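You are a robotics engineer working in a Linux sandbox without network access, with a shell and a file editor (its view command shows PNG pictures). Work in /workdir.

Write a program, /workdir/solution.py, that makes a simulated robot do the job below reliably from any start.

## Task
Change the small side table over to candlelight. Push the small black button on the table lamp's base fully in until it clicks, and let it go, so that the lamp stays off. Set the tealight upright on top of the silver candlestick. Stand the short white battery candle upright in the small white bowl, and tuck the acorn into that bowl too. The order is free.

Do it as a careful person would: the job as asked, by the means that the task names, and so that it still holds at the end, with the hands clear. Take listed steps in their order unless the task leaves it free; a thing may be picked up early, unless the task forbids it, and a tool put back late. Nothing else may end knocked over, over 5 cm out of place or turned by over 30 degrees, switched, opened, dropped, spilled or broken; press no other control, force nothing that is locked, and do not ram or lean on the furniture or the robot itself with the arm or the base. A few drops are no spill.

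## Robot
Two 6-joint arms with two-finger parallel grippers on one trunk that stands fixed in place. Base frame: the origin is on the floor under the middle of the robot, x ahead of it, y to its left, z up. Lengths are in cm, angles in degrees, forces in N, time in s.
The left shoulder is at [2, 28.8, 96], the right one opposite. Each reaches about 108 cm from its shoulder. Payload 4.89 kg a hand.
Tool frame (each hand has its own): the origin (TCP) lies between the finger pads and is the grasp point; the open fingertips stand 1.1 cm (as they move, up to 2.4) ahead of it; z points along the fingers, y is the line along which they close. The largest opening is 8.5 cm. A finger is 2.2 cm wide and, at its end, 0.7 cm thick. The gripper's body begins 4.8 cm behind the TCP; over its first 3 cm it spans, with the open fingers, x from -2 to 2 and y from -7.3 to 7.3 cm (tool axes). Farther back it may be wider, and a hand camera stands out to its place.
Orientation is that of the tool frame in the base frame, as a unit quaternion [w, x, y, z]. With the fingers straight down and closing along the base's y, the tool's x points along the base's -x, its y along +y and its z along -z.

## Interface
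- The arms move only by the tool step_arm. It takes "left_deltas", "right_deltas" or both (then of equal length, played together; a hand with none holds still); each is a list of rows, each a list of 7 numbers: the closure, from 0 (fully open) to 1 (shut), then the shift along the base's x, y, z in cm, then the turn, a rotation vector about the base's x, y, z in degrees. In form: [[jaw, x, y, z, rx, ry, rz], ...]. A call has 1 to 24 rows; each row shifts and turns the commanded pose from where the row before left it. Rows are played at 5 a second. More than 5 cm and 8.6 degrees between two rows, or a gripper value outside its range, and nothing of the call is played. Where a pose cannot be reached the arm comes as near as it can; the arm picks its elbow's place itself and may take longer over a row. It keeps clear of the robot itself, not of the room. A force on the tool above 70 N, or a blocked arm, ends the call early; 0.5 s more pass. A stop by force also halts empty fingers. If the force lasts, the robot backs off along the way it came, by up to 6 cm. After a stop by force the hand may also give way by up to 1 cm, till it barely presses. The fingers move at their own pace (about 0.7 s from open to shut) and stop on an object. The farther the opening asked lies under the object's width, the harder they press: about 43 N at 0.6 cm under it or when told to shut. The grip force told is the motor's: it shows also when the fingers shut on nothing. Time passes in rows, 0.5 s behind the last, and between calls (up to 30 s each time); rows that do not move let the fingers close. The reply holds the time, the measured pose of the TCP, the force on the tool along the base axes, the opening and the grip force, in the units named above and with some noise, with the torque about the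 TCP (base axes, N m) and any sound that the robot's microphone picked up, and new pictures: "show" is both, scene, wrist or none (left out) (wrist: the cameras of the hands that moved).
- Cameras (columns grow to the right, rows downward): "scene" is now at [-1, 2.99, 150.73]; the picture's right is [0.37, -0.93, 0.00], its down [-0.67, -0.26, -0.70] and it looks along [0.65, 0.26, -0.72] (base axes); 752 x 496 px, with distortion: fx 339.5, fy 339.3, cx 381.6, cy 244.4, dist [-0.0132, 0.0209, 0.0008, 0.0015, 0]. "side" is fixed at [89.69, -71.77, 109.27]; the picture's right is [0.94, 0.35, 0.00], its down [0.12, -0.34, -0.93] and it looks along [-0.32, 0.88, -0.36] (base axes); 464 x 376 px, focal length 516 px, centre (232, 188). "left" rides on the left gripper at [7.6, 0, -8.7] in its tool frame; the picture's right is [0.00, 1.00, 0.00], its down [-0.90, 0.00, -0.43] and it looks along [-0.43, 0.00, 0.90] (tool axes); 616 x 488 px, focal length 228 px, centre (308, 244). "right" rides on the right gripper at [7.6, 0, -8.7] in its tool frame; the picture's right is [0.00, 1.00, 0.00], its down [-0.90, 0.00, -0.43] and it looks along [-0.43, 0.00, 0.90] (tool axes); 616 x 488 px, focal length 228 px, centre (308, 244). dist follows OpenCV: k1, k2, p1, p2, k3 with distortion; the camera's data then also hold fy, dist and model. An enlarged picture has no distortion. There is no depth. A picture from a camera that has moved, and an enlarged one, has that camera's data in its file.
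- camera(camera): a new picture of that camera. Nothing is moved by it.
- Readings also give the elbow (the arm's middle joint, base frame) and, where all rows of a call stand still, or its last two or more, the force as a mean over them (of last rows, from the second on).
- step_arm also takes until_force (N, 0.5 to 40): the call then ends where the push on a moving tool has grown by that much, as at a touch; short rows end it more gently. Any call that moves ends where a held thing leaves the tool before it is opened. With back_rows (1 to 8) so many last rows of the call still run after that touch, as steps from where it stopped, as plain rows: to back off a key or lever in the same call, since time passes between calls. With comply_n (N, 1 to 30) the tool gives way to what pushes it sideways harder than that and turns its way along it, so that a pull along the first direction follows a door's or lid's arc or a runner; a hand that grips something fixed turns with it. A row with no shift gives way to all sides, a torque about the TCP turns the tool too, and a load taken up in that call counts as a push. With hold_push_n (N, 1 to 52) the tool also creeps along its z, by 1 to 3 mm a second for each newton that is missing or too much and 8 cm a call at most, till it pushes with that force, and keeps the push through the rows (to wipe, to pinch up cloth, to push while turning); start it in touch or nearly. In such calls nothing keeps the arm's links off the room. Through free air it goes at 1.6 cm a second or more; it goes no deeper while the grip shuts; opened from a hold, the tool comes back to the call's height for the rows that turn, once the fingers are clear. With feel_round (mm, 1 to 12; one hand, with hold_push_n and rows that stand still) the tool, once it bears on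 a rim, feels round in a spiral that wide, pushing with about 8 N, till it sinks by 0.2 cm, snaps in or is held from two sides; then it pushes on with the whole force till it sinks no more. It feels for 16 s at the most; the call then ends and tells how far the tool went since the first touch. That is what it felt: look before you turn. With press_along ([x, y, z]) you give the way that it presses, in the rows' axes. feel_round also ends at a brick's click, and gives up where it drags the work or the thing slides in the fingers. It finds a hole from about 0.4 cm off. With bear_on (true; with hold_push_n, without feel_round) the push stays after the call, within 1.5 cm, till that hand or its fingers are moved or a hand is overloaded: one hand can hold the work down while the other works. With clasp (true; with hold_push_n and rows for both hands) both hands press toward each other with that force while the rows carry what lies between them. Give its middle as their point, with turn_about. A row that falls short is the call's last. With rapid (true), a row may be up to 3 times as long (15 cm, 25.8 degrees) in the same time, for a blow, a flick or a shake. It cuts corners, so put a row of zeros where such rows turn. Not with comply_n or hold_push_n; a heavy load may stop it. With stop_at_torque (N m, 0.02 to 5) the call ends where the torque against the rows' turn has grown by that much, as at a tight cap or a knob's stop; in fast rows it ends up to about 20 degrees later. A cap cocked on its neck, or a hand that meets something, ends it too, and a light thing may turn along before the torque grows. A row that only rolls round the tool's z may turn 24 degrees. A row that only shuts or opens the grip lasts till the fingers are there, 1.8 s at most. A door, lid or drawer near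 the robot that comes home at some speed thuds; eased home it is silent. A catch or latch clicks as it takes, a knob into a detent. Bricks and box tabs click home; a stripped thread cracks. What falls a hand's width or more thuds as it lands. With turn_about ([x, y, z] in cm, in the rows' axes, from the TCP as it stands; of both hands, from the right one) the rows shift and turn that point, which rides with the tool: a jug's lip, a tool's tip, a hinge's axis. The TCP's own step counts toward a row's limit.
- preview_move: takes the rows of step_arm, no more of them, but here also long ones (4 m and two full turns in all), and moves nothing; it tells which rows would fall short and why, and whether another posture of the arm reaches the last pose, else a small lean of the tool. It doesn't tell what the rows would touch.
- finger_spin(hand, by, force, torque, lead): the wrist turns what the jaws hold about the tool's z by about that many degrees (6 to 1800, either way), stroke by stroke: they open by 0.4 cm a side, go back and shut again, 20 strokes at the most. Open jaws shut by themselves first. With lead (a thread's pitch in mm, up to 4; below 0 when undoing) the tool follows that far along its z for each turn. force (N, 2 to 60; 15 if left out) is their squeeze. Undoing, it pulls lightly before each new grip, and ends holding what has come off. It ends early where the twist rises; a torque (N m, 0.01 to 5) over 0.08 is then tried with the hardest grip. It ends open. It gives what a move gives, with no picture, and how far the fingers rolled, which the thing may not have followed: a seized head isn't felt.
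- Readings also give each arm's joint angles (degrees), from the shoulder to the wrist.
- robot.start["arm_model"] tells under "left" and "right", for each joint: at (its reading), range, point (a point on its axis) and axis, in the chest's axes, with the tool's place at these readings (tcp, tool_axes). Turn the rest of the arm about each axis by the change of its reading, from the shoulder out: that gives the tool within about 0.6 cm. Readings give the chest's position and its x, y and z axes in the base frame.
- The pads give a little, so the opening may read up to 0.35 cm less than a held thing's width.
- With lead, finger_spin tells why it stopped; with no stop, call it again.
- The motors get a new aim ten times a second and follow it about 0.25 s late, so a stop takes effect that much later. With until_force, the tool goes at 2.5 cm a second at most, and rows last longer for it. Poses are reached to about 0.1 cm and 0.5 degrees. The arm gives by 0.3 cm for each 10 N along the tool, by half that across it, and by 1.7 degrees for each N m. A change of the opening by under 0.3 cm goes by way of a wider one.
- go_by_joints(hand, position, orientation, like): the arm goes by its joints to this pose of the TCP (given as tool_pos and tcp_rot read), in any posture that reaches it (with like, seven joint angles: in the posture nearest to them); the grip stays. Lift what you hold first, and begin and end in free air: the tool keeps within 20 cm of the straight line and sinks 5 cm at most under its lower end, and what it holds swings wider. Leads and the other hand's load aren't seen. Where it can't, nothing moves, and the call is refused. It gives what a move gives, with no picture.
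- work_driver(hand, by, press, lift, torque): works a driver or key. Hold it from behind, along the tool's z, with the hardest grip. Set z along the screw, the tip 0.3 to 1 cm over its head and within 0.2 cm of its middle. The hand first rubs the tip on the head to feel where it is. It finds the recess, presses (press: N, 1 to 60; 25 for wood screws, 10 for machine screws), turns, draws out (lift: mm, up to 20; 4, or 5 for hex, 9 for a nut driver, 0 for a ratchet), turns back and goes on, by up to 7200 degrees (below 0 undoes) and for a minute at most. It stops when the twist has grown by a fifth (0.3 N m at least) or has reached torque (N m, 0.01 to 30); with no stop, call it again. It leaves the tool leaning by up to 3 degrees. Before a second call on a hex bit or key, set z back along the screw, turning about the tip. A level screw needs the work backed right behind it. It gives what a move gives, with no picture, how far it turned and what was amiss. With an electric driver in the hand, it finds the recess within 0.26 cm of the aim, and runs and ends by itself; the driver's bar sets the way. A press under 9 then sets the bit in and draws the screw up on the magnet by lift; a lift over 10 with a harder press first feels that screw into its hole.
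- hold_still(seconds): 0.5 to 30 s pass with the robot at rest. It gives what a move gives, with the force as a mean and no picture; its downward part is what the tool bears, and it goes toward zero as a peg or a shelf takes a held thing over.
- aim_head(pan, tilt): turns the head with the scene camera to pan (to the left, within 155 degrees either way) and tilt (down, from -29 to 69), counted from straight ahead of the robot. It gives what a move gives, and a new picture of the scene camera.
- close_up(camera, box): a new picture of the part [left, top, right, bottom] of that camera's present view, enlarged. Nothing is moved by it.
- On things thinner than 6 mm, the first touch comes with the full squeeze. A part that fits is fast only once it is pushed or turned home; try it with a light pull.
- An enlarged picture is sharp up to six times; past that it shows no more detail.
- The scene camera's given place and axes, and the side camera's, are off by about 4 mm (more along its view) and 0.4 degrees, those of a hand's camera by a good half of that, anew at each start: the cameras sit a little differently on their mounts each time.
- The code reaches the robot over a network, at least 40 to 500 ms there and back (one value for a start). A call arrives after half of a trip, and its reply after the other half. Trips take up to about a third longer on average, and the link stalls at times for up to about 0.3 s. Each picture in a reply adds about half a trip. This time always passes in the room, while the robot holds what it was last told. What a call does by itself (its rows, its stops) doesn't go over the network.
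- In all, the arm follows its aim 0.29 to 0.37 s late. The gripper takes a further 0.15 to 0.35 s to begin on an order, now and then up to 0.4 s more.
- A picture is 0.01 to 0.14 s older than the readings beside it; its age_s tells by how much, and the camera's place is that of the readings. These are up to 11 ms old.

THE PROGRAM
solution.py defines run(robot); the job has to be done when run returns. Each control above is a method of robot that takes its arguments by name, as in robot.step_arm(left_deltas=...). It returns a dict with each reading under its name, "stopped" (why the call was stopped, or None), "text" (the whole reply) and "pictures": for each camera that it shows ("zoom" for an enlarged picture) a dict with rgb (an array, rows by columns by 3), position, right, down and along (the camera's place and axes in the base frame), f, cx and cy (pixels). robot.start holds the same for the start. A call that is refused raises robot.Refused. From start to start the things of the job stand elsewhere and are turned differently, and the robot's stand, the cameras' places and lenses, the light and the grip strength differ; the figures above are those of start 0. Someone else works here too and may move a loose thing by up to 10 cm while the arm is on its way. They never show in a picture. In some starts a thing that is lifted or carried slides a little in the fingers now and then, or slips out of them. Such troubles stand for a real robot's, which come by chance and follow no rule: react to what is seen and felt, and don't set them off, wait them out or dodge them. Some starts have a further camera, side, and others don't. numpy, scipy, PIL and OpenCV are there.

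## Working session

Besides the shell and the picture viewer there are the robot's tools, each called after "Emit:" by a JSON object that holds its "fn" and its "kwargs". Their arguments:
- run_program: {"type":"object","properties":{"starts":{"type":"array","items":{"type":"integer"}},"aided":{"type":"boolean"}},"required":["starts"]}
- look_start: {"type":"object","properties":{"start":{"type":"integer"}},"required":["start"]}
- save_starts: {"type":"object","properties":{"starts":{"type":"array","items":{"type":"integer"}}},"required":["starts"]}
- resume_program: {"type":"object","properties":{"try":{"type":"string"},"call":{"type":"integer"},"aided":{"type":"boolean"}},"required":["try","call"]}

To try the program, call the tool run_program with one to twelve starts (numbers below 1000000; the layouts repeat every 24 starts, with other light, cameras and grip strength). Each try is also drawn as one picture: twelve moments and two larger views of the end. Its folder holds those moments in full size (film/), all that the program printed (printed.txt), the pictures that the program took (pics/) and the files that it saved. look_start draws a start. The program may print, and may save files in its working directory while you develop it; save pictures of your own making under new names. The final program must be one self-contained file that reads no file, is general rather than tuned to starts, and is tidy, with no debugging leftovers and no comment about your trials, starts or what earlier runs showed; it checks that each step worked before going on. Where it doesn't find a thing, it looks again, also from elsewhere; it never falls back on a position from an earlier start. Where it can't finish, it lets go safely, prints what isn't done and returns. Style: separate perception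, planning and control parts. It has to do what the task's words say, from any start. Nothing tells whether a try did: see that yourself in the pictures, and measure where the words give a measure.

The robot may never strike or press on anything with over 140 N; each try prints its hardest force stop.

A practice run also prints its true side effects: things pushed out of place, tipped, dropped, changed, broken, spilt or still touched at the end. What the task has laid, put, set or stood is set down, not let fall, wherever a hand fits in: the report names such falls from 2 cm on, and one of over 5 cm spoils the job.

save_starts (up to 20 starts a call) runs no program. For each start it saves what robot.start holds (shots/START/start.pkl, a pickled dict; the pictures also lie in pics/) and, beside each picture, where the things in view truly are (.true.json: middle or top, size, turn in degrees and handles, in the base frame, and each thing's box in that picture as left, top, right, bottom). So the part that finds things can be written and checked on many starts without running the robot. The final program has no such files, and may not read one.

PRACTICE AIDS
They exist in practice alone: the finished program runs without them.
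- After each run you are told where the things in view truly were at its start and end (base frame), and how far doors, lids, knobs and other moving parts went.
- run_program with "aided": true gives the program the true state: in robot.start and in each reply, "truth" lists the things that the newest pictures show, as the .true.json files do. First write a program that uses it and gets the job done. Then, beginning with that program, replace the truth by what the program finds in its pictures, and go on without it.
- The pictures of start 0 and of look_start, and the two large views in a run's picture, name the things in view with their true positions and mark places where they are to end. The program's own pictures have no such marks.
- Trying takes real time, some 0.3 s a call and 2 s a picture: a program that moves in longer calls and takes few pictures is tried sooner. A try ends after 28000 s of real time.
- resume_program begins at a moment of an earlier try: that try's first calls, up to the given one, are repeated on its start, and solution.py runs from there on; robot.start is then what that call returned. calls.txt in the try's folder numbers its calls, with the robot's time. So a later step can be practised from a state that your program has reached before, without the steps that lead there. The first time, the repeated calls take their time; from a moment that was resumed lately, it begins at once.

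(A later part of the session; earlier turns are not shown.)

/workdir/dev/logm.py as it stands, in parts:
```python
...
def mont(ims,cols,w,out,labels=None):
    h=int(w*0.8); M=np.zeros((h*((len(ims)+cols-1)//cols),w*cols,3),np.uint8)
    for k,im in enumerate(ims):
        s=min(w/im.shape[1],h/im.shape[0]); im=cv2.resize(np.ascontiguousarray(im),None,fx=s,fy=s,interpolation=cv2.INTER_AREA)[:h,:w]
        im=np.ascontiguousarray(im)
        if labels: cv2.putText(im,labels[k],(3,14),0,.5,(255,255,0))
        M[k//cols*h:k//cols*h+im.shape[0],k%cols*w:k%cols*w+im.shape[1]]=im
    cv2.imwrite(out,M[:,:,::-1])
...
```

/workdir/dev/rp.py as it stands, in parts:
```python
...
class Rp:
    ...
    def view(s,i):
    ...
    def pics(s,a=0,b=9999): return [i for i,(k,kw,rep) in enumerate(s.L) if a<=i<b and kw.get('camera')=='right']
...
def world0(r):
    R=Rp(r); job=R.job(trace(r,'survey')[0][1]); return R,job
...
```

```bash
cd /workdir/dev; cat p2_plan.py
```

```text
# ---------------------------------------------------------------------------
# Planning
# ---------------------------------------------------------------------------

@dataclass(frozen=True)
class Grip:
    """How a thing is handled.

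    width: the fingers' gap on it. opening, release: their gap to take it and to let it go.
    lean: the hand's best lean. askew: how far off its axis it may be taken when it lies.
    hover, aside: from how far over and beside its goal it is lowered.
    """
    width: float
    opening: float
    release: float
    lean: float
    askew: float
    hover: float
    aside: float = 0.0


GRIPS = {
    "candle": Grip(6.0, 8.5, 7.2, 20.0, 30.0, 6.3),
    "acorn": Grip(2.3, 4.5, 2.9, -9.0, 90.0, 5.0, 0.35),
    "tealight": Grip(3.8, 5.8, 5.8, 36.0, 20.0, 1.8),
}
LEANS = (-60.0, -52.0, -45.0, -36.0, -28.0, -20.0, -9.0, 0.0, 10.0, 20.0, 28.0, 36.0, 45.0)
YAWS = np.arange(-170.0, 171.0, 10.0)
APPROACH = 7.0


class ArmModel:
    """The joints of one arm, for reach and for the room that its links need."""

    def __init__(self, start, hand, rest_pose):
        model = start["arm_model"][hand]
        chest, axes = np.array(start["chest position"]), np.array(start["chest axes"])
        used = [i for i, axis in enumerate(model["axis"]) if np.any(axis)]
        self.rest_joints = np.array(start[hand + "_joint angles"])[used]
        self.rest_pose = rest_pose
        self.zero = np.array(model["at"])[used]
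        self.limits = np.array(model["range"])[used]
        self.points = chest + np.array(model["point"])[used] @ axes
        self.axes = unit(np.array(model["axis"])[used] @ axes)
        self.tcp = chest + np.array(model["tcp"]) @ axes
        self.tool = (np.array(model["tool_axes"]) @ axes).T

    def forward(self, joints):
        """Joint points, joint axes, TCP and tool axes for rows of joint angles."""
        turn = np.tile(np.eye(3), (len(joints), 1, 1))
        shift = np.zeros((len(joints), 3))
        points, axes = [], []
        for point, axis, angle in zip(self.points, self.axes, np.radians(joints - self.zero).T):
            points.append(turn @ point + shift)
            axes.append(turn @ axis)
            turn = turn @ Rotation.from_rotvec(angle[:, None] * axis).as_matrix()
            shift = points[-1] - turn @ point
        return np.stack(points, 1), np.stack(axes, 1), turn @ self.tcp + shift, turn @ self.tool

    def solve(self, poses):
        """Joint angles at poses, in the posture that the arm starts in; and which are in reach."""
        joints = np.tile(self.rest_joints, (len(poses), 1))
        for share in np.r_[np.linspace(0.125, 1, 8), 1, 1, 1]:
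            aim = self.rest_pose + share * (poses - self.rest_pose)
            points, axes, tcp, tool = self.forward(joints)
            twist = Rotation.from_matrix(tool_axes(aim) @ tool.transpose(0, 2, 1)).as_rotvec()
            error = np.hstack([aim[:, :3] - tcp, 30 * twist])
            rates = np.concatenate([np.cross(axes, tcp[:, None] - points), 30 * axes], 2)
            normal = rates @ rates.transpose(0, 2, 1) + 0.5 * np.eye(6)
            step = np.linalg.solve(normal, rates @ error[..., None])[..., 0]
            joints = joints + np.clip(np.degrees(step), -45, 45)
        inside = (joints > self.limits[:, 0] + 6) & (joints < self.limits[:, 1] - 6)
        bent = (joints[:, 2] > 18) & (np.abs(np.sin(np.radians(joints[:, 4]))) > 0.3)
        return joints, (np.linalg.norm(error, axis=1) < 0.3) & inside.all(1) & bent

    def spheres(self, joints):
        """Centres and radii of spheres that cover forearm and wrist."""
        points, _, _, tool = self.forward(joints)
        elbow, first, second, flange = (points[:, i] for i in (2, 3, 4, 5))
        third = flange - 10.0 * tool[:, :, 2]
        links = [(elbow, first, 0.0, 9, 4.8), (second, first, 2.0, 5, 4.6),
                 (third, second, 2.0, 4, 4.6), (flange, third, 2.5, 5, 4.4)]
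        centres, radii = [], []
        for a, b, cap, count, radius in links:
            centres.extend(np.linspace(a, b + cap * unit(b - a), count))
            radii += [radius] * count
        return np.stack(centres, 1), np.array(radii)


class Planner:
    """Chooses hand poses and ways between them that keep clear of the things."""

    LAMP_MARGIN = 1.0

    def __init__(self, model, world, arm, camera):
        self.model, self.world, self.arm, self.camera = model, world, arm, camera

    # Room

    def gaps(self, points, radii, skip=()):
        """Least distance from spheres to the things, for each pose."""
        gap = np.full(len(points), 20.0)
        for thing in self.world.others(*skip):
            gap = np.minimum(gap, (thing.distance(points) - radii).min(1))
        return gap

    def hand_room(self, poses, opening, skip=(), load=None):
        """Room round the hand and its load; the pads may come near the table."""
        poses = np.atleast_2d(poses)
        spheres, pads = hand_spheres(round(float(opening), 1))
        turn = tool_axes(poses).transpose(0, 2, 1)
        points = poses[:, None, :3] + spheres[:, :3] @ turn
        radii = spheres[:, 3]
        room = np.minimum(self.gaps(points, radii, skip),
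                          (points[:, pads:, 2] - radii[pads:]).min(1) - self.world.level)
        if load is not None:
            points = poses[:, None, :3] + load.shell() @ turn
            room = np.minimum(room, self.gaps(points, 0.0, skip))
        return room

    def arm_room(self, poses):
        """Room round forearm and wrist; negative where the pose is out of reach."""
        poses = np.atleast_2d(poses)
        joints, reached = self.model.solve(poses)
        points, radii = self.model.spheres(joints)
        room = np.minimum(self.gaps(points, radii) - self.LAMP_MARGIN,
                          (points[..., 2] - radii).min(1) - self.world.level - 4.0)
        return np.where(reached, room, -10.0)

    def room(self, poses, opening, load=None):
        return np.minimum(self.hand_room(poses, opening, load=load), self.arm_room(poses))

    def choose(self, poses, costs, opening, rise=0.0, skip=(), enough=1.0):
        """The pose with the best mix of room and cost, also on the way down to it; and its merit."""
        lifts = np.linspace(0, rise, 1 + int(np.ceil(rise / 2.5)))[:, None] * np.eye(5)[2]
        room = np.min([self.hand_room(poses + lift, opening, skip) for lift in lifts], 0)
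        for lift in lifts[[0, -1]]:
            free = room > 0.1
            if free.any():
                room[free] = np.minimum(room[free], self.arm_room(poses[free] + lift) / 2)
        if room.max() <= 0.1:
            raise Trouble("there is no room for the hand")
        merit = np.where(room > 0.1, np.minimum(room, enough) / enough - costs, -np.inf)
        return poses[np.argmax(merit)], merit.max()

    # Ways

    def route(self, goal, opening, load=None, margin=1.5):
        """Waypoints from the present pose to goal: the lowest, most direct way with room."""
        start, goal = self.arm.pose, np.asarray(goal, float)
        lamp = self.world.things["lamp"].foot
        top = max(start[2], goal[2])

        def corner(pose, height, back, inward):
            away = unit(np.r_[pose[:2] - lamp[:2], 0.0])
            place = np.r_[pose[0] - inward, pose[1], max(height, pose[2])] + back * away
            return np.r_[place, pose[3:]]

        ways = [(0.0, [start, goal])]
        heights = np.r_[min(start[2], goal[2]), top + np.array([0, 2, 4, 6, 9, 12, 16])]
        backs = (0, 6, 12, 20)
        for height, first, second, inward in product(heights, backs, backs, (0, 14)):
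            corners = [corner(start, height, first, inward), corner(goal, height, second, inward)]
            if inward:
                corners = [corner(start, height, 0, 0), *corners, corner(goal, height, 0, 0)]
            length = 0.1 + 2 * (height - heights[0] + inward) + first + second
            ways.append((length, [start, *corners, goal]))
        ends = self.room([start, goal], opening, load=load)
        best = (-np.inf, None)
        for _, way in sorted(ways, key=lambda entry: entry[0]):
            poses = subdivide(way, 1.0, 5.0)
            from_ends = np.linalg.norm(poses[:, None, :3] - np.array([start, goal])[:, :3], axis=2)
            needed = np.minimum(margin, (ends - 0.1 + 0.15 * from_ends).min(1))
            spare = (self.hand_room(poses, opening, load=load) - needed).min()
            if spare > best[0]:
                spare = min(spare, (self.arm_room(poses[::2]) - needed[::2]).min())
            if spare >= 0:
                return way[1:]
            if spare > best[0]:
                best = (spare, way)
        if best[0] < 0.5 - min(margin, ends.min()):
            raise Trouble("no free way for the hand")
        return best[1][1:]

    def ground_track(self, start, goal, radius):
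        """Points 1 cm apart from start to goal, over bare table and away from its edges."""
        low = np.minimum(start, goal) - 16
        xs, ys = (np.arange(a, b, 0.75) for a, b in zip(low, np.maximum(start, goal) + 16))
        grid = np.stack(np.meshgrid(xs, ys, indexing="ij"), -1)
        height = np.zeros(grid.shape[:2])
        for thing in self.world.things.values():
            for z in np.arange(0.5, 15.0, 1.0):
                points = np.dstack([grid, np.full(height.shape, self.world.level + z)])
                height = np.maximum(height, (z + 0.5) * (thing.distance(points) < radius + 0.9))
        edge = np.clip(7.0 - self.world.inland(grid), 0, None) / 4.0
        cost = (1.0 + (height + 0.3) * (1.0 + edge ** 2)).ravel()
        index = np.arange(cost.size).reshape(height.shape)
        graph = sparse.csr_matrix((cost.size, cost.size))
        for i, j in ((1, 0), (0, 1), (1, 1), (1, -1), (2, 1), (2, -1), (1, 2), (1, -2)):
            a = index[2:-2, 2:-2].ravel()
            b = a + i * len(ys) + j
            graph += sparse.csr_matrix((np.hypot(i, j) * (cost[a] + cost[b]), (a, b)), graph.shape)
        first, last = (index[tuple(np.round((p - low) / 0.75).astype(int))] for p in (start, goal))
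        _, before = dijkstra(graph, directed=False, indices=last, return_predecessors=True)
        nodes = [first]
        while nodes[-1] != last:
            nodes.append(before[nodes[-1]])
        track = np.vstack([start, grid.reshape(-1, 2)[nodes[1:-1]], goal])
        track[1:-1] = ndimage.gaussian_filter1d(track, 0.8, axis=0, mode="nearest")[1:-1]
        run = np.r_[0, np.cumsum(np.linalg.norm(np.diff(track, axis=0), axis=1))]
        marks = np.linspace(0, run[-1], int(run[-1]) + 3)
        return np.column_stack([np.interp(marks, run, track[:, k]) for k in (0, 1)])

    def carry(self, goal, opening, load):
        """Waypoints that take the load to goal or over it, as low as there is room.

        Over other things it keeps high enough to clear them even if it slides in the fingers.
        """
        start = self.arm.pose
        ends = [(pose[:3] + tool_axes(pose) @ load.middle)[:2] for pose in (start, goal)]
        track = self.ground_track(*ends, load.radius)
        share = np.linspace(0, 1, len(track))
        lifts = np.arange(1.2, 23.0, 0.5)
        options = []
        for begin, end in ((0, 1), (0, 0.3), (0.2, 0.6), (0.5, 0.8), (0.75, 1)):
            turned = np.clip((share - begin) / (end - begin), 0, 1)[:, None]
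            poses = start + turned * (goal - start)
            turn = tool_axes(poses)
            poses[:, :2] = track - (turn @ load.middle)[:, :2]
            poses[:, 2] = self.world.level - (load.shell() @ turn[:, 2].T).min(0)
            tries = poses[:, None] + lifts[:, None] * np.eye(5)[2]
            tight = self.hand_room(tries.reshape(-1, 5), opening, ["lamp"], load) < 0.7
            lift = np.where(tight.reshape(len(poses), -1), lifts + 1.2, lifts[0]).max(1)
            lift[[0, -1]] = np.maximum(lift[[0, -1]], [start[2], goal[2]] - poses[[0, -1], 2])
            lift = ndimage.grey_closing(ndimage.maximum_filter1d(lift, 3), 5)
            poses[:, 2] += lift
            options.append((lift.mean() + 0.1 * (1 - end + begin), poses))
        for _, poses in sorted(options, key=lambda option: option[0]):
            if self.room(poses, opening, load).min() > 0.3:
                return poses
        return self.route(goal, opening, load)

    # Poses

    def viewpoint(self, focus, yaw, lean, distance):
        """A pose near this yaw and lean from which the hand camera sees focus."""
        turns = list(product(yaw + np.array([0, -10, 10]), lean + np.array([0, -5, 5])))
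        away = -heading(self.world.toward_lamp(focus))
        places = [focus + back * away for back in (0, 4, 8, 12)]
        poses = poses_with(self.camera + distance * np.array([-0.2, 0, 0.98]), places, turns)
        return self.choose(poses, 0.01 * np.arange(len(poses)), 8.5, enough=2.0)[0]

    def grips(self, thing):
        """Groups of poses that grip a thing, with costs; all of a group hold it alike.

        A lying thing turns square to the fingers as they close, so it may be taken askew.
        """
        if thing.tilt < 12 or thing.tilt > 168:
            sides, askew, heights = [0.0], YAWS, [6.0]
            costs = np.zeros(len(YAWS))
        else:
            sides, heights = azimuth(thing.axis) + np.array([0, 180]), [6.0, 3.7]
            askew = np.array(sorted(YAWS[abs(YAWS) <= GRIPS[thing.name].askew], key=abs))
            costs = abs(askew) / 40
        for side, lean in product(sides, LEANS):
            turns = [((side + turn + 180) % 360 - 180, lean) for turn in askew]
            if thing.name == "candle":
                for height in heights:
                    yield poses_with(np.zeros(3), [thing.at(height)], turns), costs
            else:
                sine = np.sin(np.radians(lean))
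                low = thing.shell()[:, 2].min() + 0.35 + 1.1 * abs(sine)
                tip = [0, 0, tip_ahead(GRIPS[thing.name].width)]
                poses = poses_with(tip, [np.r_[thing.middle[:2], low]], turns)
                poses[:, :3] += (0.3 * np.sign(sine) + 0.7 * sine) * heading(poses[:, 3])
                yield poses, costs

    def facing_costs(self, poses, turn=0.0):
        """Favours poses whose wrist leans away from the lamp, or so far round from that."""
        lamp = self.world.toward_lamp(poses[:, :3].mean(0)) + turn
        return turn_between(poses[:, 3], lamp - 180 * (poses[:, 4] < 0)) / 200

    def tuck(self, load, candle_foot):
        """Poses that hold the acorn all round the candle, with costs that favour a wide gap."""
        bowl, lean = self.world.things["bowl"], GRIPS["acorn"].lean
        outward = (load.shell() - load.middle) @ tool_axes([0, 0, 0, 0, lean])[0]
        if np.ptp(outward) > 2.75:
            raise Trouble("the acorn does not fit beside the candle as it is held")
        poses = poses_with(load.middle, [np.zeros(3)], [(yaw, lean) for yaw in YAWS])
        places = candle_foot + (3.1 - outward.min()) * heading(YAWS)
        places[:, 2] = bowl.foot[2] + 3.2
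        poses[:, :3] += places
        out = np.linalg.norm(places[:, :2] - bowl.foot[:2], axis=1)
        slant = 1 - abs(tool_axes(poses[0]) @ load.axis)[2]
        return poses, 3.0 * (out - out.min()) + 2.0 * slant + self.facing_costs(poses)

    def gap_side(self):
        """The side of the bowl from which the acorn is best tucked in."""
        bowl, acorn = self.world.things["bowl"], self.world.things.get("acorn")
        poses, costs = self.tuck(Thing("acorn", 2.6 * UP, -UP), bowl.foot)
        if acorn is not None:
            costs += turn_between(poses[:, 3], azimuth(acorn.foot - bowl.foot)) / 150
        pose, _ = self.choose(poses, costs, 3.0, 8.0, ("bowl", "candle", "acorn"), enough=2.0)
        return heading(pose[3])

    def final_poses(self, load):
        """Poses that hold the load where the job wants it, with costs."""
        world = self.world
        support = world.things[SUPPORTS[load.name]]
        if load.name == "acorn":
            if not world.in_place("candle"):
                raise Trouble("the candle has to stand in the bowl first")
            return self.tuck(load, world.things["candle"].foot)
        foot = support.at(support.height if load.name == "tealight" else BOWL_FLOOR)
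        if load.name == "candle":
            foot = foot - 0.55 * self.gap_side()
        lean = np.degrees(np.arctan2(-load.axis[0], -load.axis[2]))
        if abs(lean) > 62:
            raise Trouble(f"the {load.name} cannot be stood up from this grip")
        poses = poses_with(load.foot, [foot], [(yaw, lean) for yaw in YAWS])
        return poses, self.facing_costs(poses)

    def free_spots(self, name, near):
        """Bare places on the table, clear of its edges and of the other things."""
        spots = table_grid(self.world.centre, 30.0, 1.5)
        gap = self.gaps(spots[:, None] + np.array([0.5, 4.5])[:, None] * UP, 0.0, [name])
        merit = (np.minimum(gap, 9.0) + np.minimum(self.world.inland(spots), 6.0)
                 - 0.05 * np.linalg.norm(spots[:, :2] - near[:2], axis=1))
        merit[(gap < 5.5) | (self.world.inland(spots) < 2.0)] = -np.inf
        chosen = []
        while len(chosen) < 3 and merit.max() > -np.inf:
            chosen.append(spots[np.argmax(merit)])
            merit[np.linalg.norm(spots - chosen[-1], axis=1) < 6.0] = -np.inf
        if not chosen:
            raise Trouble("there is no free place on the table")
        return chosen

    def table_poses(self, load):
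        """Poses that put the load on the bare table, with costs.

        It is stood up if the grip allows, and else laid with its top away from the lamp.
        """
        spots = self.free_spots(load.name, self.arm.position)
        upright = np.degrees(np.arctan2(-load.axis[0], -load.axis[2]))
        leans = (upright + np.array([0, 90, -90]) + 180) % 360 - 180
        if abs(leans).min() > 62:
            raise Trouble(f"the {load.name} cannot be put down from this grip")
        poses = poses_with(load.middle, spots, list(product(YAWS, leans[abs(leans) <= 62])))
        turn = tool_axes(poses)
        poses[:, 2] = self.world.level - (load.shell() @ turn[:, 2].T).min(0)
        axes = turn @ load.axis
        handy = -heading(self.world.toward_lamp(spots[0]) - 40)
        return poses, np.where(axes[:, 2] > 0.9, self.facing_costs(poses), 3.0 - axes @ handy)

    def put_down(self, load, final, yaw=None):
        """The best pose to let the load go, at its goal or on the table; and its merit."""
        poses, costs = (self.final_poses if final else self.table_poses)(load)
        costs = costs + np.maximum(abs(poses[:, 4]) - 45, 0) / 10
        if yaw is not None:
            costs = costs + abs(poses[:, 3] - yaw) / 60
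        grip = GRIPS[load.name]
        skip = ("acorn", "bowl", "candle") if final and load.name == "acorn" else (load.name,)
        return self.choose(poses, costs, grip.release, grip.hover if final else 3.0, skip)

    def pick_up(self, thing):
        """The best pose and opening to grip a thing, and whether it then goes straight to its goal."""
        grip = GRIPS[thing.name]
        for opening, final in product((grip.opening, grip.width + 1.1), (True, False)):
            plans = []
            for poses, costs in self.grips(thing):
                with suppress(Trouble):
                    load = thing.seen_from(poses[0, :3], tool_axes(poses[0]))
                    self.choose(poses, costs, opening, APPROACH)
                    goal, merit = self.put_down(load, final)
                    cameras = poses[:, :3] + tool_axes(poses) @ self.camera
                    costs = (costs + abs(poses[:, 3] - goal[3]) / 200 + abs(poses[:, 4] - grip.lean) / 40
                             + hidden(cameras, thing.middle, self.world.others(thing.name)))
                    pose, more = self.choose(poses, costs, opening, APPROACH)
                    plans.append((merit + more, pose))
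            if plans:
                return max(plans, key=lambda plan: plan[0])[1], opening, final
        raise OutOfReach(f"there is no way to grip the {thing.name}")

    def button_pose(self):
        """The pose at which the corner of the shut fingers meets the top of the button."""
        button = self.world.button
        poses = poses_with([1.0, 0, 2.4], [button.at(button.height)],
                           list(product(np.arange(-175.0, 176.0, 5.0), (35.0, 40.0, 45.0))))
        costs = self.facing_costs(poses, -25.0) + poses[:, 4] / 200
        pose, _ = self.choose(poses + [0, 0, 1.5, 0, 0], costs, 0.0, 1.5, enough=2.0)
        return shifted(pose, -1.5 * UP)
```

```bash
cd /workdir/dev; cat p3_ctrl.py p4_task.py; cat tail_dev.py tail_drop.py tail_lay.py m.py rp.py
```

```text
# ---------------------------------------------------------------------------
# Control
# ---------------------------------------------------------------------------

class Arm:
    """Moves one hand through poses and reports what it feels."""

    FULL_OPENING = 8.5

    def __init__(self, robot, hand):
        self.robot, self.hand = robot, hand
        self.reply = robot.start
        self.closure = float(np.clip(1 - self.opening / self.FULL_OPENING, 0, 1))
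        self.yaw = 0.0

    @property
    def position(self):
        return np.array(self.reply[self.hand + "_tool_pos"], float)

    @property
    def axes(self):
        w, x, y, z = self.reply[self.hand + "_tcp_rot"]
        return Rotation.from_quat([x, y, z, w]).as_matrix()

    @property
    def pose(self):
        axes = self.axes
        yaw = self.yaw + (azimuth(axes[:, 1]) - 90 - self.yaw + 180) % 360 - 180
        lean = np.degrees(np.arctan2(axes[:, 2] @ heading(yaw), -axes[2, 2]))
        return np.r_[self.position, yaw, lean]

    @property
    def opening(self):
        return float(self.reply[self.hand + "_opening"])

    def play(self, rows, **options):
        """Plays up to 24 rows of shift and turn; tells why they were stopped, or None."""
        rows = [[self.closure, *map(float, row)] for row in rows]
        self.reply = self.robot.step_arm(**{self.hand + "_deltas": rows}, show="none", **options)
        self.yaw = self.pose[3]
        return self.reply["stopped"]

    def follow(self, way, cm=3.0, degrees=7.0, **options):
        """Goes through the waypoints; tells why it was stopped, or None."""
        poses = subdivide([self.pose, *way], cm, degrees)[1:]
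        for first in range(0, len(poses), 24):
            part = poses[first:first + 24]
            places = np.vstack([self.position, part[:, :3]])
            turns = Rotation.from_matrix(np.concatenate([self.axes[None], tool_axes(part)]))
            steps = (turns[1:] * turns[:-1].inv()).as_rotvec(degrees=True)
            self.yaw = part[:, 3].mean()
            stopped = self.play(np.hstack([np.diff(places, axis=0), steps]), **options)
            if stopped:
                return stopped
        return None

    def go(self, way, **options):
        stopped = self.follow(way, **options)
        if stopped:
            raise Trouble(f"the arm was stopped: {stopped}")
        if np.linalg.norm(self.position - way[-1][:3]) > 1.5:
            raise Trouble("the arm fell short of its goal")

    def settle(self, pose):
        """Takes out what is left between the hand and pose."""
        for _ in range(2):
            error = self.pose - pose
            if np.linalg.norm(error[:3]) > 0.08 or np.abs(error[3:]).max() > 0.5:
                self.go([pose])

    def press_down(self, force):
        """Pushes down by up to 2.5 cm, until the force has grown by so much, and holds it."""
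        rows = np.zeros((23, 6))
        rows[:, 2] = [-0.1] * 21 + [-0.35, 0.0]
        self.play(rows, until_force=force, back_rows=2)

    def set_opening(self, opening):
        self.closure = float(np.clip(1 - opening / self.FULL_OPENING, 0, 1))
        self.play(np.zeros((4, 6)))



# ---------------------------------------------------------------------------
# The job
# ---------------------------------------------------------------------------

class Job:
    """Carries out the steps with the right arm and checks each of them."""

    PARKED = np.array([30.0, 28.0, 92.0, 0.0, 0.0])
    # Views of the table: yaw from the lamp's direction, lean and the camera's distance.
    SURVEYS = (((0, 30, 32), (-40, 12, 27), (-80, 25, 32), (-160, -22, 27)),
               ((-150, -10, 34), (-100, 5, 36), (-50, 35, 36), (15, 15, 30)))
    GOALS = {"candle": "the candle does not stand in the bowl",
             "acorn": "the acorn is not in the bowl",
             "tealight": "the tealight does not stand on the candlestick"}

    def __init__(self, robot):
        self.robot = robot
        self.arm = Arm(robot, "right")
        self.home = self.arm.pose
        self.world = World()
        self.eyes = Eyes(robot, self.arm, self.world)
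        model = ArmModel(robot.start, "right", self.home)
        self.planner = Planner(model, self.world, self.arm, self.eyes.offset)
        self.load = None
        self.lamp_off = False

    def travel(self, pose, margin=1.5):
        self.arm.go(self.planner.route(pose, self.arm.opening, margin=margin))

    # Looking

    def view_of(self, focus, yaw, lean, distance, radius):
        self.travel(self.planner.viewpoint(focus, yaw, lean, distance), 2.5)
        if self.arm.opening < 8.0:
            self.arm.set_opening(8.5)
        return self.eyes.hand_view(focus, radius)

    def view_into_bowl(self):
        """A view straight down into the gap between candle and bowl, where the acorn belongs."""
        bowl, acorn = self.world.things["bowl"], self.world.things["acorn"]
        yaw = azimuth(acorn.foot - bowl.foot)
        return self.view_of(acorn.middle, yaw, -12, 22, 11)

    def survey(self):
        """Looks at the table from several sides, and from others for what is not seen."""
        world, missing = self.world, self.eyes.NAMES
        for bearings in self.SURVEYS:
            focus, views = world.centre + 3 * UP, []
            for turn, lean, distance in bearings:
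                with suppress(Trouble):
                    yaw = world.toward_lamp(focus) + turn
                    views.append(self.view_of(focus, yaw, lean, distance, 0.6 * distance))
            if world.in_place("acorn"):
                views.append(self.view_into_bowl())
            if not views:
                continue
            missing = self.eyes.map_table(views, missing)
            world.button = self.eyes.find_button(views) or world.button
            if not missing and world.button is not None:
                break
        for name in set(missing) & set(SUPPORTS):
            world.things.pop(name, None)

    # Moving a thing

    def pick(self, name):
        """Grips a thing; tells whether the grip will take it straight to its goal."""
        arm = self.arm
        for _ in range(5):
            foot = self.world.things[name].foot
            pose, opening, final = self.planner.pick_up(self.world.things[name])
            self.travel(shifted(pose, APPROACH * UP))
            arm.set_opening(opening)
            if self.eyes.check(self.eyes.hand_view(), [name]):
                continue
            pose = shifted(pose, self.world.things[name].foot - foot)
            blocked = arm.follow([pose], cm=1.0, until_force=5)
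            if not blocked and not self.eyes.check(self.eyes.hand_view(), [name]):
                break
            arm.go([shifted(arm.pose, (pose[2] + APPROACH - arm.position[2]) * UP)])
        else:
            raise Trouble(f"the hand did not get round the {name}")
        arm.settle(pose)
        arm.set_opening(0.0)
        load = self.world.things.pop(name).seen_from(arm.position, arm.axes)
        squared = arm.opening < GRIPS[name].width + 0.4
        axis = unit(load.axis * [1, 0, 1]) if squared else load.axis
        self.load = Thing(name, load.middle * [1, 0, 1] - axis * load.height / 2, axis)
        self.check_grip()
        return final

    def holds_load(self):
        return -0.7 < self.arm.opening - GRIPS[self.load.name].width < 1.0

    def check_grip(self):
        if not self.holds_load():
            raise Trouble(f"the {self.load.name} is not in the fingers")

    def look_with_load(self, final):
        """Measures the load and its goal anew; tells whether something has moved."""
        name, view = self.load.name, self.eyes.hand_view()
        if name == "candle":
            self.load = self.eyes.measure_load(view, self.load)
        focus = [SUPPORTS[name]] if final else []
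        if final and name == "acorn":
            focus.append("candle")
        return self.eyes.check(view, focus, self.load.carried_to(self.arm.position, self.arm.axes))

    def lower(self, above, goal):
        """Lowers the load until it bears on something; tells whether that is at its goal."""
        arm = self.arm
        arm.settle(np.r_[above[:2], arm.position[2], above[3:]])
        touched = arm.follow([above, shifted(goal, 1.5 * UP)], cm=1.0, until_force=4)
        if not touched:
            touched = arm.follow([shifted(goal, -0.8 * UP)], cm=0.2, until_force=2.5)
        self.check_grip()
        return bool(touched) and arm.position[2] < goal[2] + 1.8

    def put(self, final):
        """Carries the load to its goal or to a free place on the table, and sets it down."""
        arm, name, grip = self.arm, self.load.name, GRIPS[self.load.name]
        hover, aside = (grip.hover, grip.aside) if final else (2.0, 0.0)

        def above(pose):
            return shifted(pose, hover * UP + aside * heading(pose[3]))

        goal, _ = self.planner.put_down(self.load, final)
        for _ in range(4):
            arm.go(self.planner.carry(above(goal), arm.opening, self.load), cm=1.2)
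            self.check_grip()
            moved = self.look_with_load(final)
            before, (goal, _) = goal, self.planner.put_down(self.load, final, goal[3])
            if moved or np.linalg.norm(goal[:2] - before[:2]) > 1.5:
                continue
            if self.lower(above(goal), goal):
                break
            arm.go([above(goal)], cm=1.0)
        else:
            raise Trouble(f"the {name} did not come to rest")
        self.release(hover * UP)

    def release(self, rise):
        arm, load = self.arm, self.load
        self.world.things[load.name] = load.carried_to(arm.position, arm.axes)
        self.load = None
        grip = GRIPS[load.name]
        arm.set_opening(grip.release + max(arm.opening - grip.width, 0.0))
        arm.go([shifted(arm.pose, rise)], cm=1.0)

    def check_placed(self, name):
        """Looks at a thing that has been let go on its support."""
        support, thing = self.world.things[SUPPORTS[name]], self.world.things[name]
        if name == "acorn":
            self.eyes.check(self.view_into_bowl(), [support.name, name])
        else:
            height = support.height if name == "tealight" else BOWL_FLOOR
            self.world.things[name] = Thing(name, np.r_[thing.foot[:2], support.at(height)[2]])
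            self.eyes.check(self.eyes.hand_view(), [support.name, name])

    def let_go(self):
        """Sets down what is held; what has left the fingers is taken to be below them."""
        arm, load = self.arm, self.load
        if load is not None and self.holds_load():
            with suppress(Trouble):
                self.put(final=False)
        if self.load is None:
            return
        if self.holds_load():
            lowest = load.carried_to(arm.position, arm.axes).shell()[:, 2].min()
            arm.follow([shifted(arm.pose, (self.world.level - lowest - 0.5) * UP)],
                       cm=0.4, until_force=3)
        self.release(np.zeros(3))
        place = self.world.things[load.name].middle
        self.world.things[load.name] = Thing(load.name, np.r_[place[:2], self.world.level])
        arm.follow([shifted(arm.pose, max(self.world.level + 14 - arm.position[2], 0) * UP)])

    def bring_to_place(self, name):
        for _ in range(6):
            if name not in self.world.things or self.world.in_place(name):
                return
            if name == "acorn" and not self.world.in_place("candle"):
                return
            try:
                final = self.pick(name)
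                self.put(final)
                if final:
                    self.check_placed(name)
            except (Trouble, self.robot.Refused) as trouble:
                print(f"Trouble with the {name}: {trouble}")
                if isinstance(trouble, OutOfReach):
                    return
                self.let_go()
                self.survey()

    # The lamp

    def press_button(self):
        """Pushes the button to its stop in one stroke and lets it go."""
        arm, world = self.arm, self.world
        pose = self.planner.button_pose()
        back = -7.0 * tool_axes(pose)[:, 2]
        self.travel(shifted(pose, 1.5 * UP + back))
        arm.set_opening(0.0)
        seen = self.eyes.find_button([self.eyes.hand_view(world.button.foot, 9.0)])
        if seen is None:
            raise Trouble("the button is not to be seen")
        if np.linalg.norm(seen.foot - world.button.foot) > 0.4:
            pose, world.button = shifted(pose, seen.foot - world.button.foot), seen
        above = shifted(pose, 1.5 * UP)
        if not arm.follow([above], cm=1.0, until_force=5):
            arm.settle(above)
            arm.follow([shifted(pose, 0.7 * UP)], cm=0.4, until_force=5)
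            arm.press_down(8)
        arm.go([shifted(arm.pose, 1.8 * UP), shifted(above, back)], cm=1.0)

    def switch_off(self):
        brightest = self.eyes.shade_brightness()
        for _ in range(4):
            try:
                if self.world.button is None:
                    raise Trouble("the button was not found")
                self.press_button()
            except (Trouble, self.robot.Refused) as trouble:
                print(f"Trouble with the lamp: {trouble}")
                self.survey()
            brightness = self.eyes.shade_brightness()
            brightest = max(brightest, brightness)
            self.lamp_off = brightness < 0.8 * brightest
            if self.lamp_off:
                return

    # The whole

    def work(self):
        """Moves the things while the lamp still lights the table, then switches it off."""
        Arm(self.robot, "left").go([self.PARKED])
        self.eyes.find_table()
        self.survey()
        self.world.mark_table()
        for _ in range(2):
            for name in SUPPORTS:
                self.bring_to_place(name)
            self.survey()
            if all(self.world.in_place(name) for name in SUPPORTS if name in self.world.things):
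                break
        self.switch_off()

    def withdraw(self):
        if self.world.things:
            self.let_go()
            self.travel(self.home, 2.5)

    def not_done(self):
        undone = [text for name, text in self.GOALS.items() if not self.world.in_place(name)]
        return undone + ([] if self.lamp_off else ["the lamp is not off"])


def run(robot):
    job = Job(robot)
    for stage in (job.work, job.withdraw):
        try:
            stage()
        except (Trouble, robot.Refused) as trouble:
            print(f"Stopped: {trouble}")
    undone = job.not_done()
    print("Not done: " + "; ".join(undone) if undone else "The job is done.")


import pickle, time, traceback
_run = run
class _Rec:
    def __init__(s, r): s.r, s.log, s.start, s.Refused = r, [], r.start, r.Refused
    def __getattr__(s, k):
        def f(**kw):
            rep = getattr(s.r, k)(**kw); s.log.append((k, kw, rep)); return rep
        return f
def run(robot):
    rec = _Rec(robot); tr = []
    def wrap(cls, n):
        f = getattr(cls, n)
        def g(self, *a, **k):
            t = time.process_time(); i = len(rec.log)
            try: r = f(self, *a, **k); return r
            except Exception as e: r = repr(e); raise
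            finally: tr.append(f'{i}-{len(rec.log)} {n} {[x for x in a if isinstance(x,(str,list,bool))][-1:] if n!="map_table" else ""} -> {str(r)[:150]} cpu {time.process_time()-t:.1f}')
        setattr(cls, n, g)
    for n in ('survey', 'pick', 'put', 'lower', 'check_placed', 'let_go', 'press_button'): wrap(Job, n)
    for n in ('check', 'map_table', 'shade_brightness', 'find_table'): wrap(Eyes, n)
    for n in ('pick_up',): wrap(Planner, n)
    np.set_printoptions(suppress=True, precision=2)
    try: _run(rec)
    except Exception: traceback.print_exc()
    finally:
        pickle.dump((robot.start, rec.log), open('rec.pkl', 'wb')); open('trace.txt', 'w').write('\n'.join(tr) + '\n')


_put = Job.put
_dropped = set()
def _drop_put(self, final):
    name = self.load.name
    if name in _dropped or not final:
        return _put(self, final)
    _dropped.add(name)
    rng = np.random.default_rng(int(abs(self.home[:3].sum() * 100 + self.arm.position.sum() * 1000)))
    goal, _ = self.planner.put_down(self.load, final)
    way = self.planner.carry(shifted(goal, GRIPS[name].hover * UP), self.arm.opening, self.load)
    k = int(rng.uniform(0.25, 1.0) * len(way)) + 1
    self.arm.go(way[:k], cm=1.2)
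    t = self.load.carried_to(self.arm.position, self.arm.axes)
    print('DROP', name, k, len(way), 'from', t.foot.round(1))
    self.arm.set_opening(min(GRIPS[name].width + 1.2, 8.5))
    self.arm.play(np.zeros((5, 6)))
    self.arm.set_opening(0)
    raise Trouble('dropped')
Job.put = _drop_put
_survey = Job.survey
def _sv(self):
    _survey(self)
    print('survey', {n: (t.middle.round(1).tolist(), round(t.tilt)) for n, t in self.world.things.items() if n in SUPPORTS})
Job.survey = _sv


_survey = Job.survey
def _sv(self):
    _survey(self)
    print('survey', {n: (t.middle.round(1).tolist(), round(t.tilt), round(azimuth(t.axis))) for n, t in self.world.things.items() if n in SUPPORTS},
          [(t['name'][:5], t['centre'], t.get('tilt')) for t in self.arm.reply.get('truth', []) if t.get('tilt', 0) > 8])
Job.survey = _sv
def _lay(job, name, l0, l1, spot, yaw):
    pl, arm = job.planner, job.arm
    poses = [p for p, c in pl.grips(job.world.things[name]) if abs(p[0, 4] - l0) < 1][0]
    pose, _ = pl.choose(poses, abs(poses[:, 3] - 90) / 200, GRIPS[name].opening, APPROACH)
    pl.pick_up = lambda t: ([pl.choose(p, abs(p[:, 3] - 90) / 200, GRIPS[name].opening, APPROACH)[0] for p, c in pl.grips(t) if abs(p[0, 4] - l0) < 1][0], GRIPS[name].opening, False)
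    job.pick(name); del pl.pick_up
    load = job.load
    goal = poses_with(load.middle, [spot + [0, 0, job.world.level]], [(yaw, l1)])[0]
    goal[2] = job.world.level - (load.shell() @ tool_axes(goal)[2]).min() + 0.3
    while pl.hand_room(goal, GRIPS[name].release)[0] < 0.3 or pl.arm_room(goal)[0] < -3: goal[2] += 0.2
    arm.go(pl.carry(shifted(goal, 2 * UP), arm.opening, load), cm=1.2)
    arm.follow([goal], cm=0.4, until_force=3)
    job.release(5 * UP)
_mark = World.mark_table
_jobs = []
_init = Job.__init__
def _i(self, robot): _init(self, robot); _jobs.append(self)
Job.__init__ = _i
def _m(self):
    _mark(self); job = _jobs[0]
    for a in LAY: _lay(job, *a)
    for a in LAY: self.things[a[0]] = Thing(a[0], np.r_[self.things[a[0]].middle[:2], self.level])
    job.survey()
World.mark_table = _m
LAY=[("tealight",36,-54,np.array([75.,9,0]),-90),("candle",36,-54,np.array([77.,-1,0]),-90)]
from lib import *
from rec import load as _load, pose as _pose
exec(open('/workdir/dev/p3_ctrl.py').read()+open('/workdir/dev/p4_task.py').read())
class Rp:
    def __init__(s,r,things=None,first=None):
        s.S,s.L=_load(r); s.mount=None
    def view(s,i):
        k,kw,rep=s.L[i]; p=list(rep['pictures'].values())[0]
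        if kw.get('camera','scene')=='scene': return View(p)
        j=max(j for j in range(i) if s.L[j][0]=='step_arm') if any(s.L[j][0]=='step_arm' for j in range(i)) else None
        r=s.S if j is None else s.L[j][2]
        w,x,y,z=r['right_tcp_rot']; A=Rotation.from_quat([x,y,z,w]).as_matrix()
        sp=hand_spheres(round(r['right_opening'],1))[0][:-2].copy(); sp[:,:3]=r['right_tool_pos']+sp[:,:3]@A.T
        v=View(p,sp); v.tcp=np.array(r['right_tool_pos']); v.tool=A
        return v if s.mount is None else v.corrected(s.mount)
    def pics(s,a=0,b=9999): return [i for i,(k,kw,rep) in enumerate(s.L) if a<=i<b and kw.get('camera')=='right']
    def job(s,upto=None):
        """runs the program on the record up to call upto"""
        class Stop(BaseException): pass
        class R:
            start=s.S; Refused=KeyError; n=0
            def __getattr__(r,k):
                def f(**kw):
                    if r.n>=upto: raise Stop
                    assert s.L[r.n][0]==k,(r.n,k,s.L[r.n][0]); r.n+=1; return s.L[r.n-1][2]
                return f
        job=Job(R())
        try: job.work()
        except Stop: pass
        s.mount=job.eyes.mount
        return job
def trace(r,what): return [tuple(map(int,l.split()[0].split('-'))) for l in open(f'/workdir/runs/{r}/trace.txt') if ' '+what+' ' in l]
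def world0(r):
    R=Rp(r); job=R.job(trace(r,'survey')[0][1]); return R,job
def truth_at(R,a,b):
    return tru(*[R.L[i][2] for i in range(a,b) if R.L[i][2].get('truth')])
```

```bash
cd /workdir; ls runs; cat runs/023_start16/printed.txt; cat runs/023_start16/trace.txt; cat dev/lib.py dev/rec.py dev/t8.py; cat dev/t9.py | head -40; echo; cat dev/t10.py | head -40; echo; cat dev/t11.py | head -40
```

```text
003_start0
004_start0
005_start1
006_start0
006_start1
007_start2
007_start6
008_start2
009_start10
009_start13
009_start17
009_start21
009_start23
009_start24
009_start3
009_start5
009_start8
009_start9
010_start10
011_start10
012_start40
013_start41
013_start42
013_start43
014_start41
015_start41
016_start41
017_start11
017_start14
017_start4
017_start7
018_start15
019_start16
020_start15
021_start16
022_start15
023_start16
survey {'candle': ([84.0, -5.1, 66.0], 0, 0), 'acorn': ([82.0, 2.9, 62.6], 0, 0), 'tealight': ([75.6, -3.8, 61.9], 0, 0)} []
survey {'acorn': ([82.0, 3.0, 62.6], 0, 0), 'tealight': ([74.3, 6.1, 61.9], 0, 0), 'candle': ([77.1, 1.5, 64.0], 90, 80)} [('teali', [74.3, 6.2, 61.8], 180), ('short', [76.7, -0.4, 64.0], 90)]
Trouble with the candle: no free way for the hand
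survey {} [('teali', [74.3, 6.4, 61.8], 180), ('short', [78.8, -1.4, 64.0], 90)]
survey {'tealight': ([74.3, 6.3, 61.9], 0, 0), 'acorn': ([82.0, 2.9, 62.6], 0, 0), 'candle': ([80.9, -2.9, 64.0], 90, 80)} [('teali', [74.3, 6.4, 61.8], 180), ('short', [80.9, -2.9, 64.0], 90)]
Trouble with the candle: no free way for the hand
survey {} [('teali', [74.3, 6.4, 61.8], 180), ('short', [77.5, -2.3, 64.0], 90)]
survey {'tealight': ([74.3, 6.2, 61.9], 0, 0), 'candle': ([77.9, -0.7, 64.0], 90, 88), 'acorn': ([82.0, 3.0, 62.6], 0, 0)} [('teali', [74.3, 6.4, 61.8], 180), ('short', [77.8, -2.6, 64.0], 90)]
Not done: the candle does not stand in the bowl; the acorn is not in the bowl; the tealight does not stand on the candlestick
1-3 find_table [] -> None cpu 9.8
11-11 map_table  -> [] cpu 6.8
3-11 survey [] -> None cpu 10.1
14-14 check [['tealight']] -> True cpu 0.3
17-17 check [['tealight']] -> False cpu 0.2
19-19 check [['tealight']] -> False cpu 0.1
11-22 pick ['tealight'] -> False cpu 1.4
31-31 check [['candle']] -> False cpu 0.4
33-33 check [['candle']] -> False cpu 0.1
27-34 pick ['candle'] -> False cpu 1.8
49-49 map_table  -> [] cpu 40.0
39-49 survey [] -> None cpu 42.5
49-49 pick_up [] -> (array([76.83,  0.29, 64.04, 59.58, 10.  ]), 8.5, False) cpu 1.0
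53-53 check [['candle']] -> False cpu 0.0
55-55 check [['candle']] -> False cpu 0.1
49-57 pick ['candle'] -> False cpu 1.5
60-60 check [[]] -> False cpu 0.1
62-62 check [[]] -> False cpu 0.1
62-66 lower [] -> True cpu 0.0
57-68 put [False] -> None cpu 1.2
68-68 pick_up [] -> (array([78.47, -2.54, 64.02, 59.98, 10.  ]), 8.5, False) cpu 2.6
68-68 pick ['candle'] -> Trouble('no free way for the hand') cpu 5.0
68-68 let_go [] -> None cpu 0.0
68-68 survey [] -> None cpu 14.3
78-78 map_table  -> ['candle'] cpu 36.1
86-86 map_table  -> [] cpu 37.1
68-86 survey [] -> None cpu 78.5
86-86 pick_up [] -> (array([81.08, -1.87, 64.04, 79.55, 20.  ]), 8.5, False) cpu 3.6
89-89 check [['candle']] -> False cpu 0.1
91-91 check [['candle']] -> False cpu 0.0
86-93 pick ['candle'] -> False cpu 4.3
96-96 check [[]] -> False cpu 0.1
96-100 lower [] -> True cpu 0.0
93-102 put [False] -> None cpu 0.5
102-102 pick_up [] -> (array([77.75, -4.69, 64.28, 90.14, 45.  ]), 8.5, True) cpu 1.8
102-102 pick ['candle'] -> Trouble('no free way for the hand') cpu 4.5
102-102 let_go [] -> None cpu 0.0
102-102 survey [] -> None cpu 14.1
112-112 map_table  -> ['candle', 'acorn'] cpu 62.4
118-118 map_table  -> [] cpu 27.2
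102-118 survey [] -> None cpu 94.8
118-119 shade_brightness [] -> 255.0 cpu 0.0
119-128 press_button [] -> None cpu 0.8
128-129 shade_brightness [] -> 96.66666666666667 cpu 0.0
129-129 let_go [] -> None cpu 0.0
import sys,pickle,glob,time; sys.path.insert(0,'/workdir/dev')
exec(''.join(open(f'/workdir/dev/{f}.py').read() for f in ('p0_head','p1_see','p2_plan')))
from logm import mont
np.set_printoptions(suppress=True,linewidth=200,precision=2)
N={'small bowl':'bowl','short battery candle':'candle','tealight':'tealight','acorn':'acorn','candlestick':'candlestick','table lamp':'lamp'}
RUNS=sorted(glob.glob('/workdir/runs/00[79]_*'))
def getlog(r): return pickle.load(open(r+'/log.pkl','rb'))
def mkview(e):
    if e['cam']!='right': return View(e['pic'])
    sp=hand_spheres(round(e['opening'],1))[0][:-2].copy(); sp[:,:3]=e['pose'][:3]+sp[:,:3]@e['axes'].T
    return View(e['pic'],sp)
def tru(*es):
    T={}
    for e in es:
        for t in e['truth']:
            if t['name'] in N: T[N[t['name']]]=Thing(N[t['name']],np.r_[t['centre'][:2],t['foot_top_z'][0]])
            if 'switch' in t['name']: T['button']=Thing('button',np.array(t['handles'][0])-[0,0,1.2])
    return T
def draw(view,things,others=None,gam=0.7,k=1):
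    im=np.ascontiguousarray((255*(view.rgb/255.)**gam).astype(np.uint8))
    for t in things:
        if t is None: continue
        p,n,c,_=visible_edges(t,view,[o for o in (others or things) if o is not None and o.name!=t.name and o.name!='button' and t.name!='button'])
        for u,v in view.project(p)[0]: cv2.circle(im,(int(u*16),int(v*16)),int(16*k),(0,255,0),-1,cv2.LINE_AA,4)
    return im
import pickle,sys,numpy as np
from logm import mont
from scipy.spatial.transform import Rotation
np.set_printoptions(suppress=True,precision=1,linewidth=200)
def load(r): return pickle.load(open(f'/workdir/runs/{r}/rec.pkl','rb'))
def pose(rep):
    w,x,y,z=rep['right_tcp_rot']; A=Rotation.from_quat([x,y,z,w]).as_matrix(); yaw=np.degrees(np.arctan2(A[1,1],A[0,1]))-90; yaw=(yaw+180)%360-180
    return np.r_[rep['right_tool_pos'],yaw,np.degrees(np.arctan2(A[:2,2]@[np.cos(np.radians(yaw)),np.sin(np.radians(yaw))],-A[2,2]))]
if __name__=='__main__':
    S,L=load(sys.argv[1]); a,b=int(sys.argv[2]),int(sys.argv[3]); ims=[];lab=[]
    for i,(k,kw,rep) in enumerate(L):
        if not a<=i<b: continue
        if k=='step_arm':
            if 'q' not in sys.argv: print(i,rep['clock'],len(kw.get('right_deltas',[])),kw.get('until_force',''),pose(rep),rep['right_opening'],np.array(rep['right_ft_force']),rep.get('heard') or '',(rep['stopped'] or '')[:90])
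        else:
            for p in rep['pictures'].values(): ims.append(p['rgb']); lab.append(str(i))
    if ims: mont(ims,min(5,len(ims)),400 if len(ims)>3 else 600,'/workdir/pics/a.png',lab)
from rp import *
M=pickle.load(open('mounts.pkl','rb'))
def wick(t,v,others):
    across=unit(np.cross(t.axis,v.position-t.foot)); g=table_grid(np.zeros(3),0.55,0.04)
    pts=t.at(1.85)+g[:,:1]*across+g[:,1:2]*np.cross(t.axis,across)
    if not v.shows(pts).all() or hidden(pts[::40],v.position,others).any(): return None
    px,s=v.project(pts); val=v.sample('light',1.0,px[None])[0,:,2]
    return round(float(np.median(val)-val.min()),2),int(s.mean())
rows=[]; ims=[]
def crop(v,t):
    p,s=v.project(t.at(1.7)); h=2.4*s; k=160/(2*h); o=p-h
    return cv2.warpAffine(v.rgb,np.array([[k,0,-o[0]*k],[0,k,-o[1]*k]]),(160,128+32),flags=cv2.INTER_CUBIC)
for r in RUNS:
    L=getlog(r); out=[]
    for e in L:
        if e['tag'] in('survey','above tealight','at tealight'):
            T=tru(e)
            if 'tealight' in T:
                v=mkview(e).corrected(M[r]); w=wick(T['tealight'],v,[t for n,t in T.items() if n not in('tealight','button')]); out.append(w and w[0])
                if w and w[0]<.06 and len(ims)<10: ims.append(crop(v,T['tealight']))
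    print(out)
R,job=world0('023_start16'); t=Thing('tealight',np.array([74.3,6.3,61]))
out=[]
for i in R.pics(68,118):
    v=R.view(i); s=refine(t,[v]); w=wick(s,v,job.world.others('tealight','candle','acorn')); out.append(w)
    if w and len(ims)<24: ims.append(crop(v,s))
print(out); mont(ims,12,160,'/workdir/pics/a.png')
from lib import *
def pts(pose,op):
    sp,pads=hand_spheres(op); return pose[:3]+sp[:,:3]@tool_axes(pose).T,sp[:,3],pads
bowl=Thing('bowl',np.zeros(3))
for off,fz,op in ((0.5,1.5,2.8),(0.5,1.9,2.8),(0.5,1.5,2.3)):
  candle=Thing('candle',np.array([-off,0,0.4]))
  print('offset',off,fz,op)
  for lean in (0,-3,-6,-9,-12):
    s=np.sin(np.radians(lean)); row=[]
    for sh in (0,-0.2,-0.4,-0.6):
        foot=np.array([4.3-off,0,fz]); g=np.r_[0.,0,0,0,lean]; g[:3]=foot-tool_axes(g)@[0,0,tip_ahead(2.3)]+[sh,0,.35+1.1*abs(s)]
        c=b=9
        for r in (0,1,2,3,4):
            P,R,_=pts(shifted(g,[0,0,r]),op); c=min(c,(candle.distance(P)-R).min()); b=min(b,(bowl.distance(P)-R).min())
        row.append(f'sh{sh}: c{c:+.2f} b{b:+.2f}')
    print(lean,' | '.join(row))

from off2 import *
for r in RUNS:
    print([ (e['tag'][5:8],int(e['pose'][3]),int(e['pose'][4])) for e in getlog(r) if e['tag'].startswith('held')],end=' ')
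print()
pl,w,a,go=setup(0)
pose,final=pl.pick_up(w.things['candle']); go([pose])
load=w.things.pop('candle').seen_from(pose[:3],tool_axes(pose)); goal,m=pl.put_down(load,final)
o=pl.room
def room(p,op,load=None):
    if len(p)>5: print(np.round(p[:,2]-67,1),'\n',pl.hand_room(p,op,load=load),'\n',pl.arm_room(p))
    return o(p,op,load)
pl.room=room
pl.carry(shifted(goal,6.3*UP),6.0,load)
L=getlog(RUNS[2]); M=pickle.load(open('mounts.pkl','rb'))
ims=[]
S=pickle.load(open('/workdir/shots/0/start.pkl','rb'))
for v in (View(S['pictures']['side']),View(S['pictures']['right'])):
    im=np.ascontiguousarray((255*(v.rgb/255.)**.5).astype(np.uint8)); im=cv2.resize(im,None,fx=2,fy=2)
    for x in (89,95):
      for z,c in ((61,(0,255,0)),(66,(255,255,0)),(71,(255,0,0))):
        for u,vv in v.project(np.array([[x,y,z] for y in range(-40,40,3)],float))[0]: cv2.circle(im,(int(2*u),int(2*vv)),2 if x==89 else 1,c,-1)
    ims.append(im)
mont(ims,2,900,'/workdir/pics/a.png')

from rp import *
R=Rp('012_start40'); J=R.job(39); print(J.world.things['candle'],J.world.level,R.mount)
v=R.view(39); c=J.world.things['candle']; o=J.world.others('candle')
s=refine(c,[v],o,ON_TABLE,.5); f=refine(s,[v],o,ANY_POSE); print(s,quality(s,[v],o),f,f.tilt,quality(f,[v],o))
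pickle.dump((R.mount,J.world.level,{n:(t.foot,t.axis) for n,t in J.world.things.items()},J.world.borders),open('w40.pkl','wb'))
```

```bash
cd /workdir/dev; cat > t12.py <<'E'
from rp import *
R,job=world0('023_start16')
ims=[];lab=[]
for i in R.pics(39,68):
    v=R.view(i); ims.append(v.rgb); lab.append(str(i))
mont(ims,4,480,'/workdir/pics/a.png',lab)
pickle.dump((R.mount,job.world.level,{n:(t.foot,t.axis) for n,t in job.world.things.items()},job.world.borders),open('w023.pkl','wb'))
E
time python3 t12.py
```

```text
real	0m18.057s
user	0m16.895s
sys	0m1.703s
```

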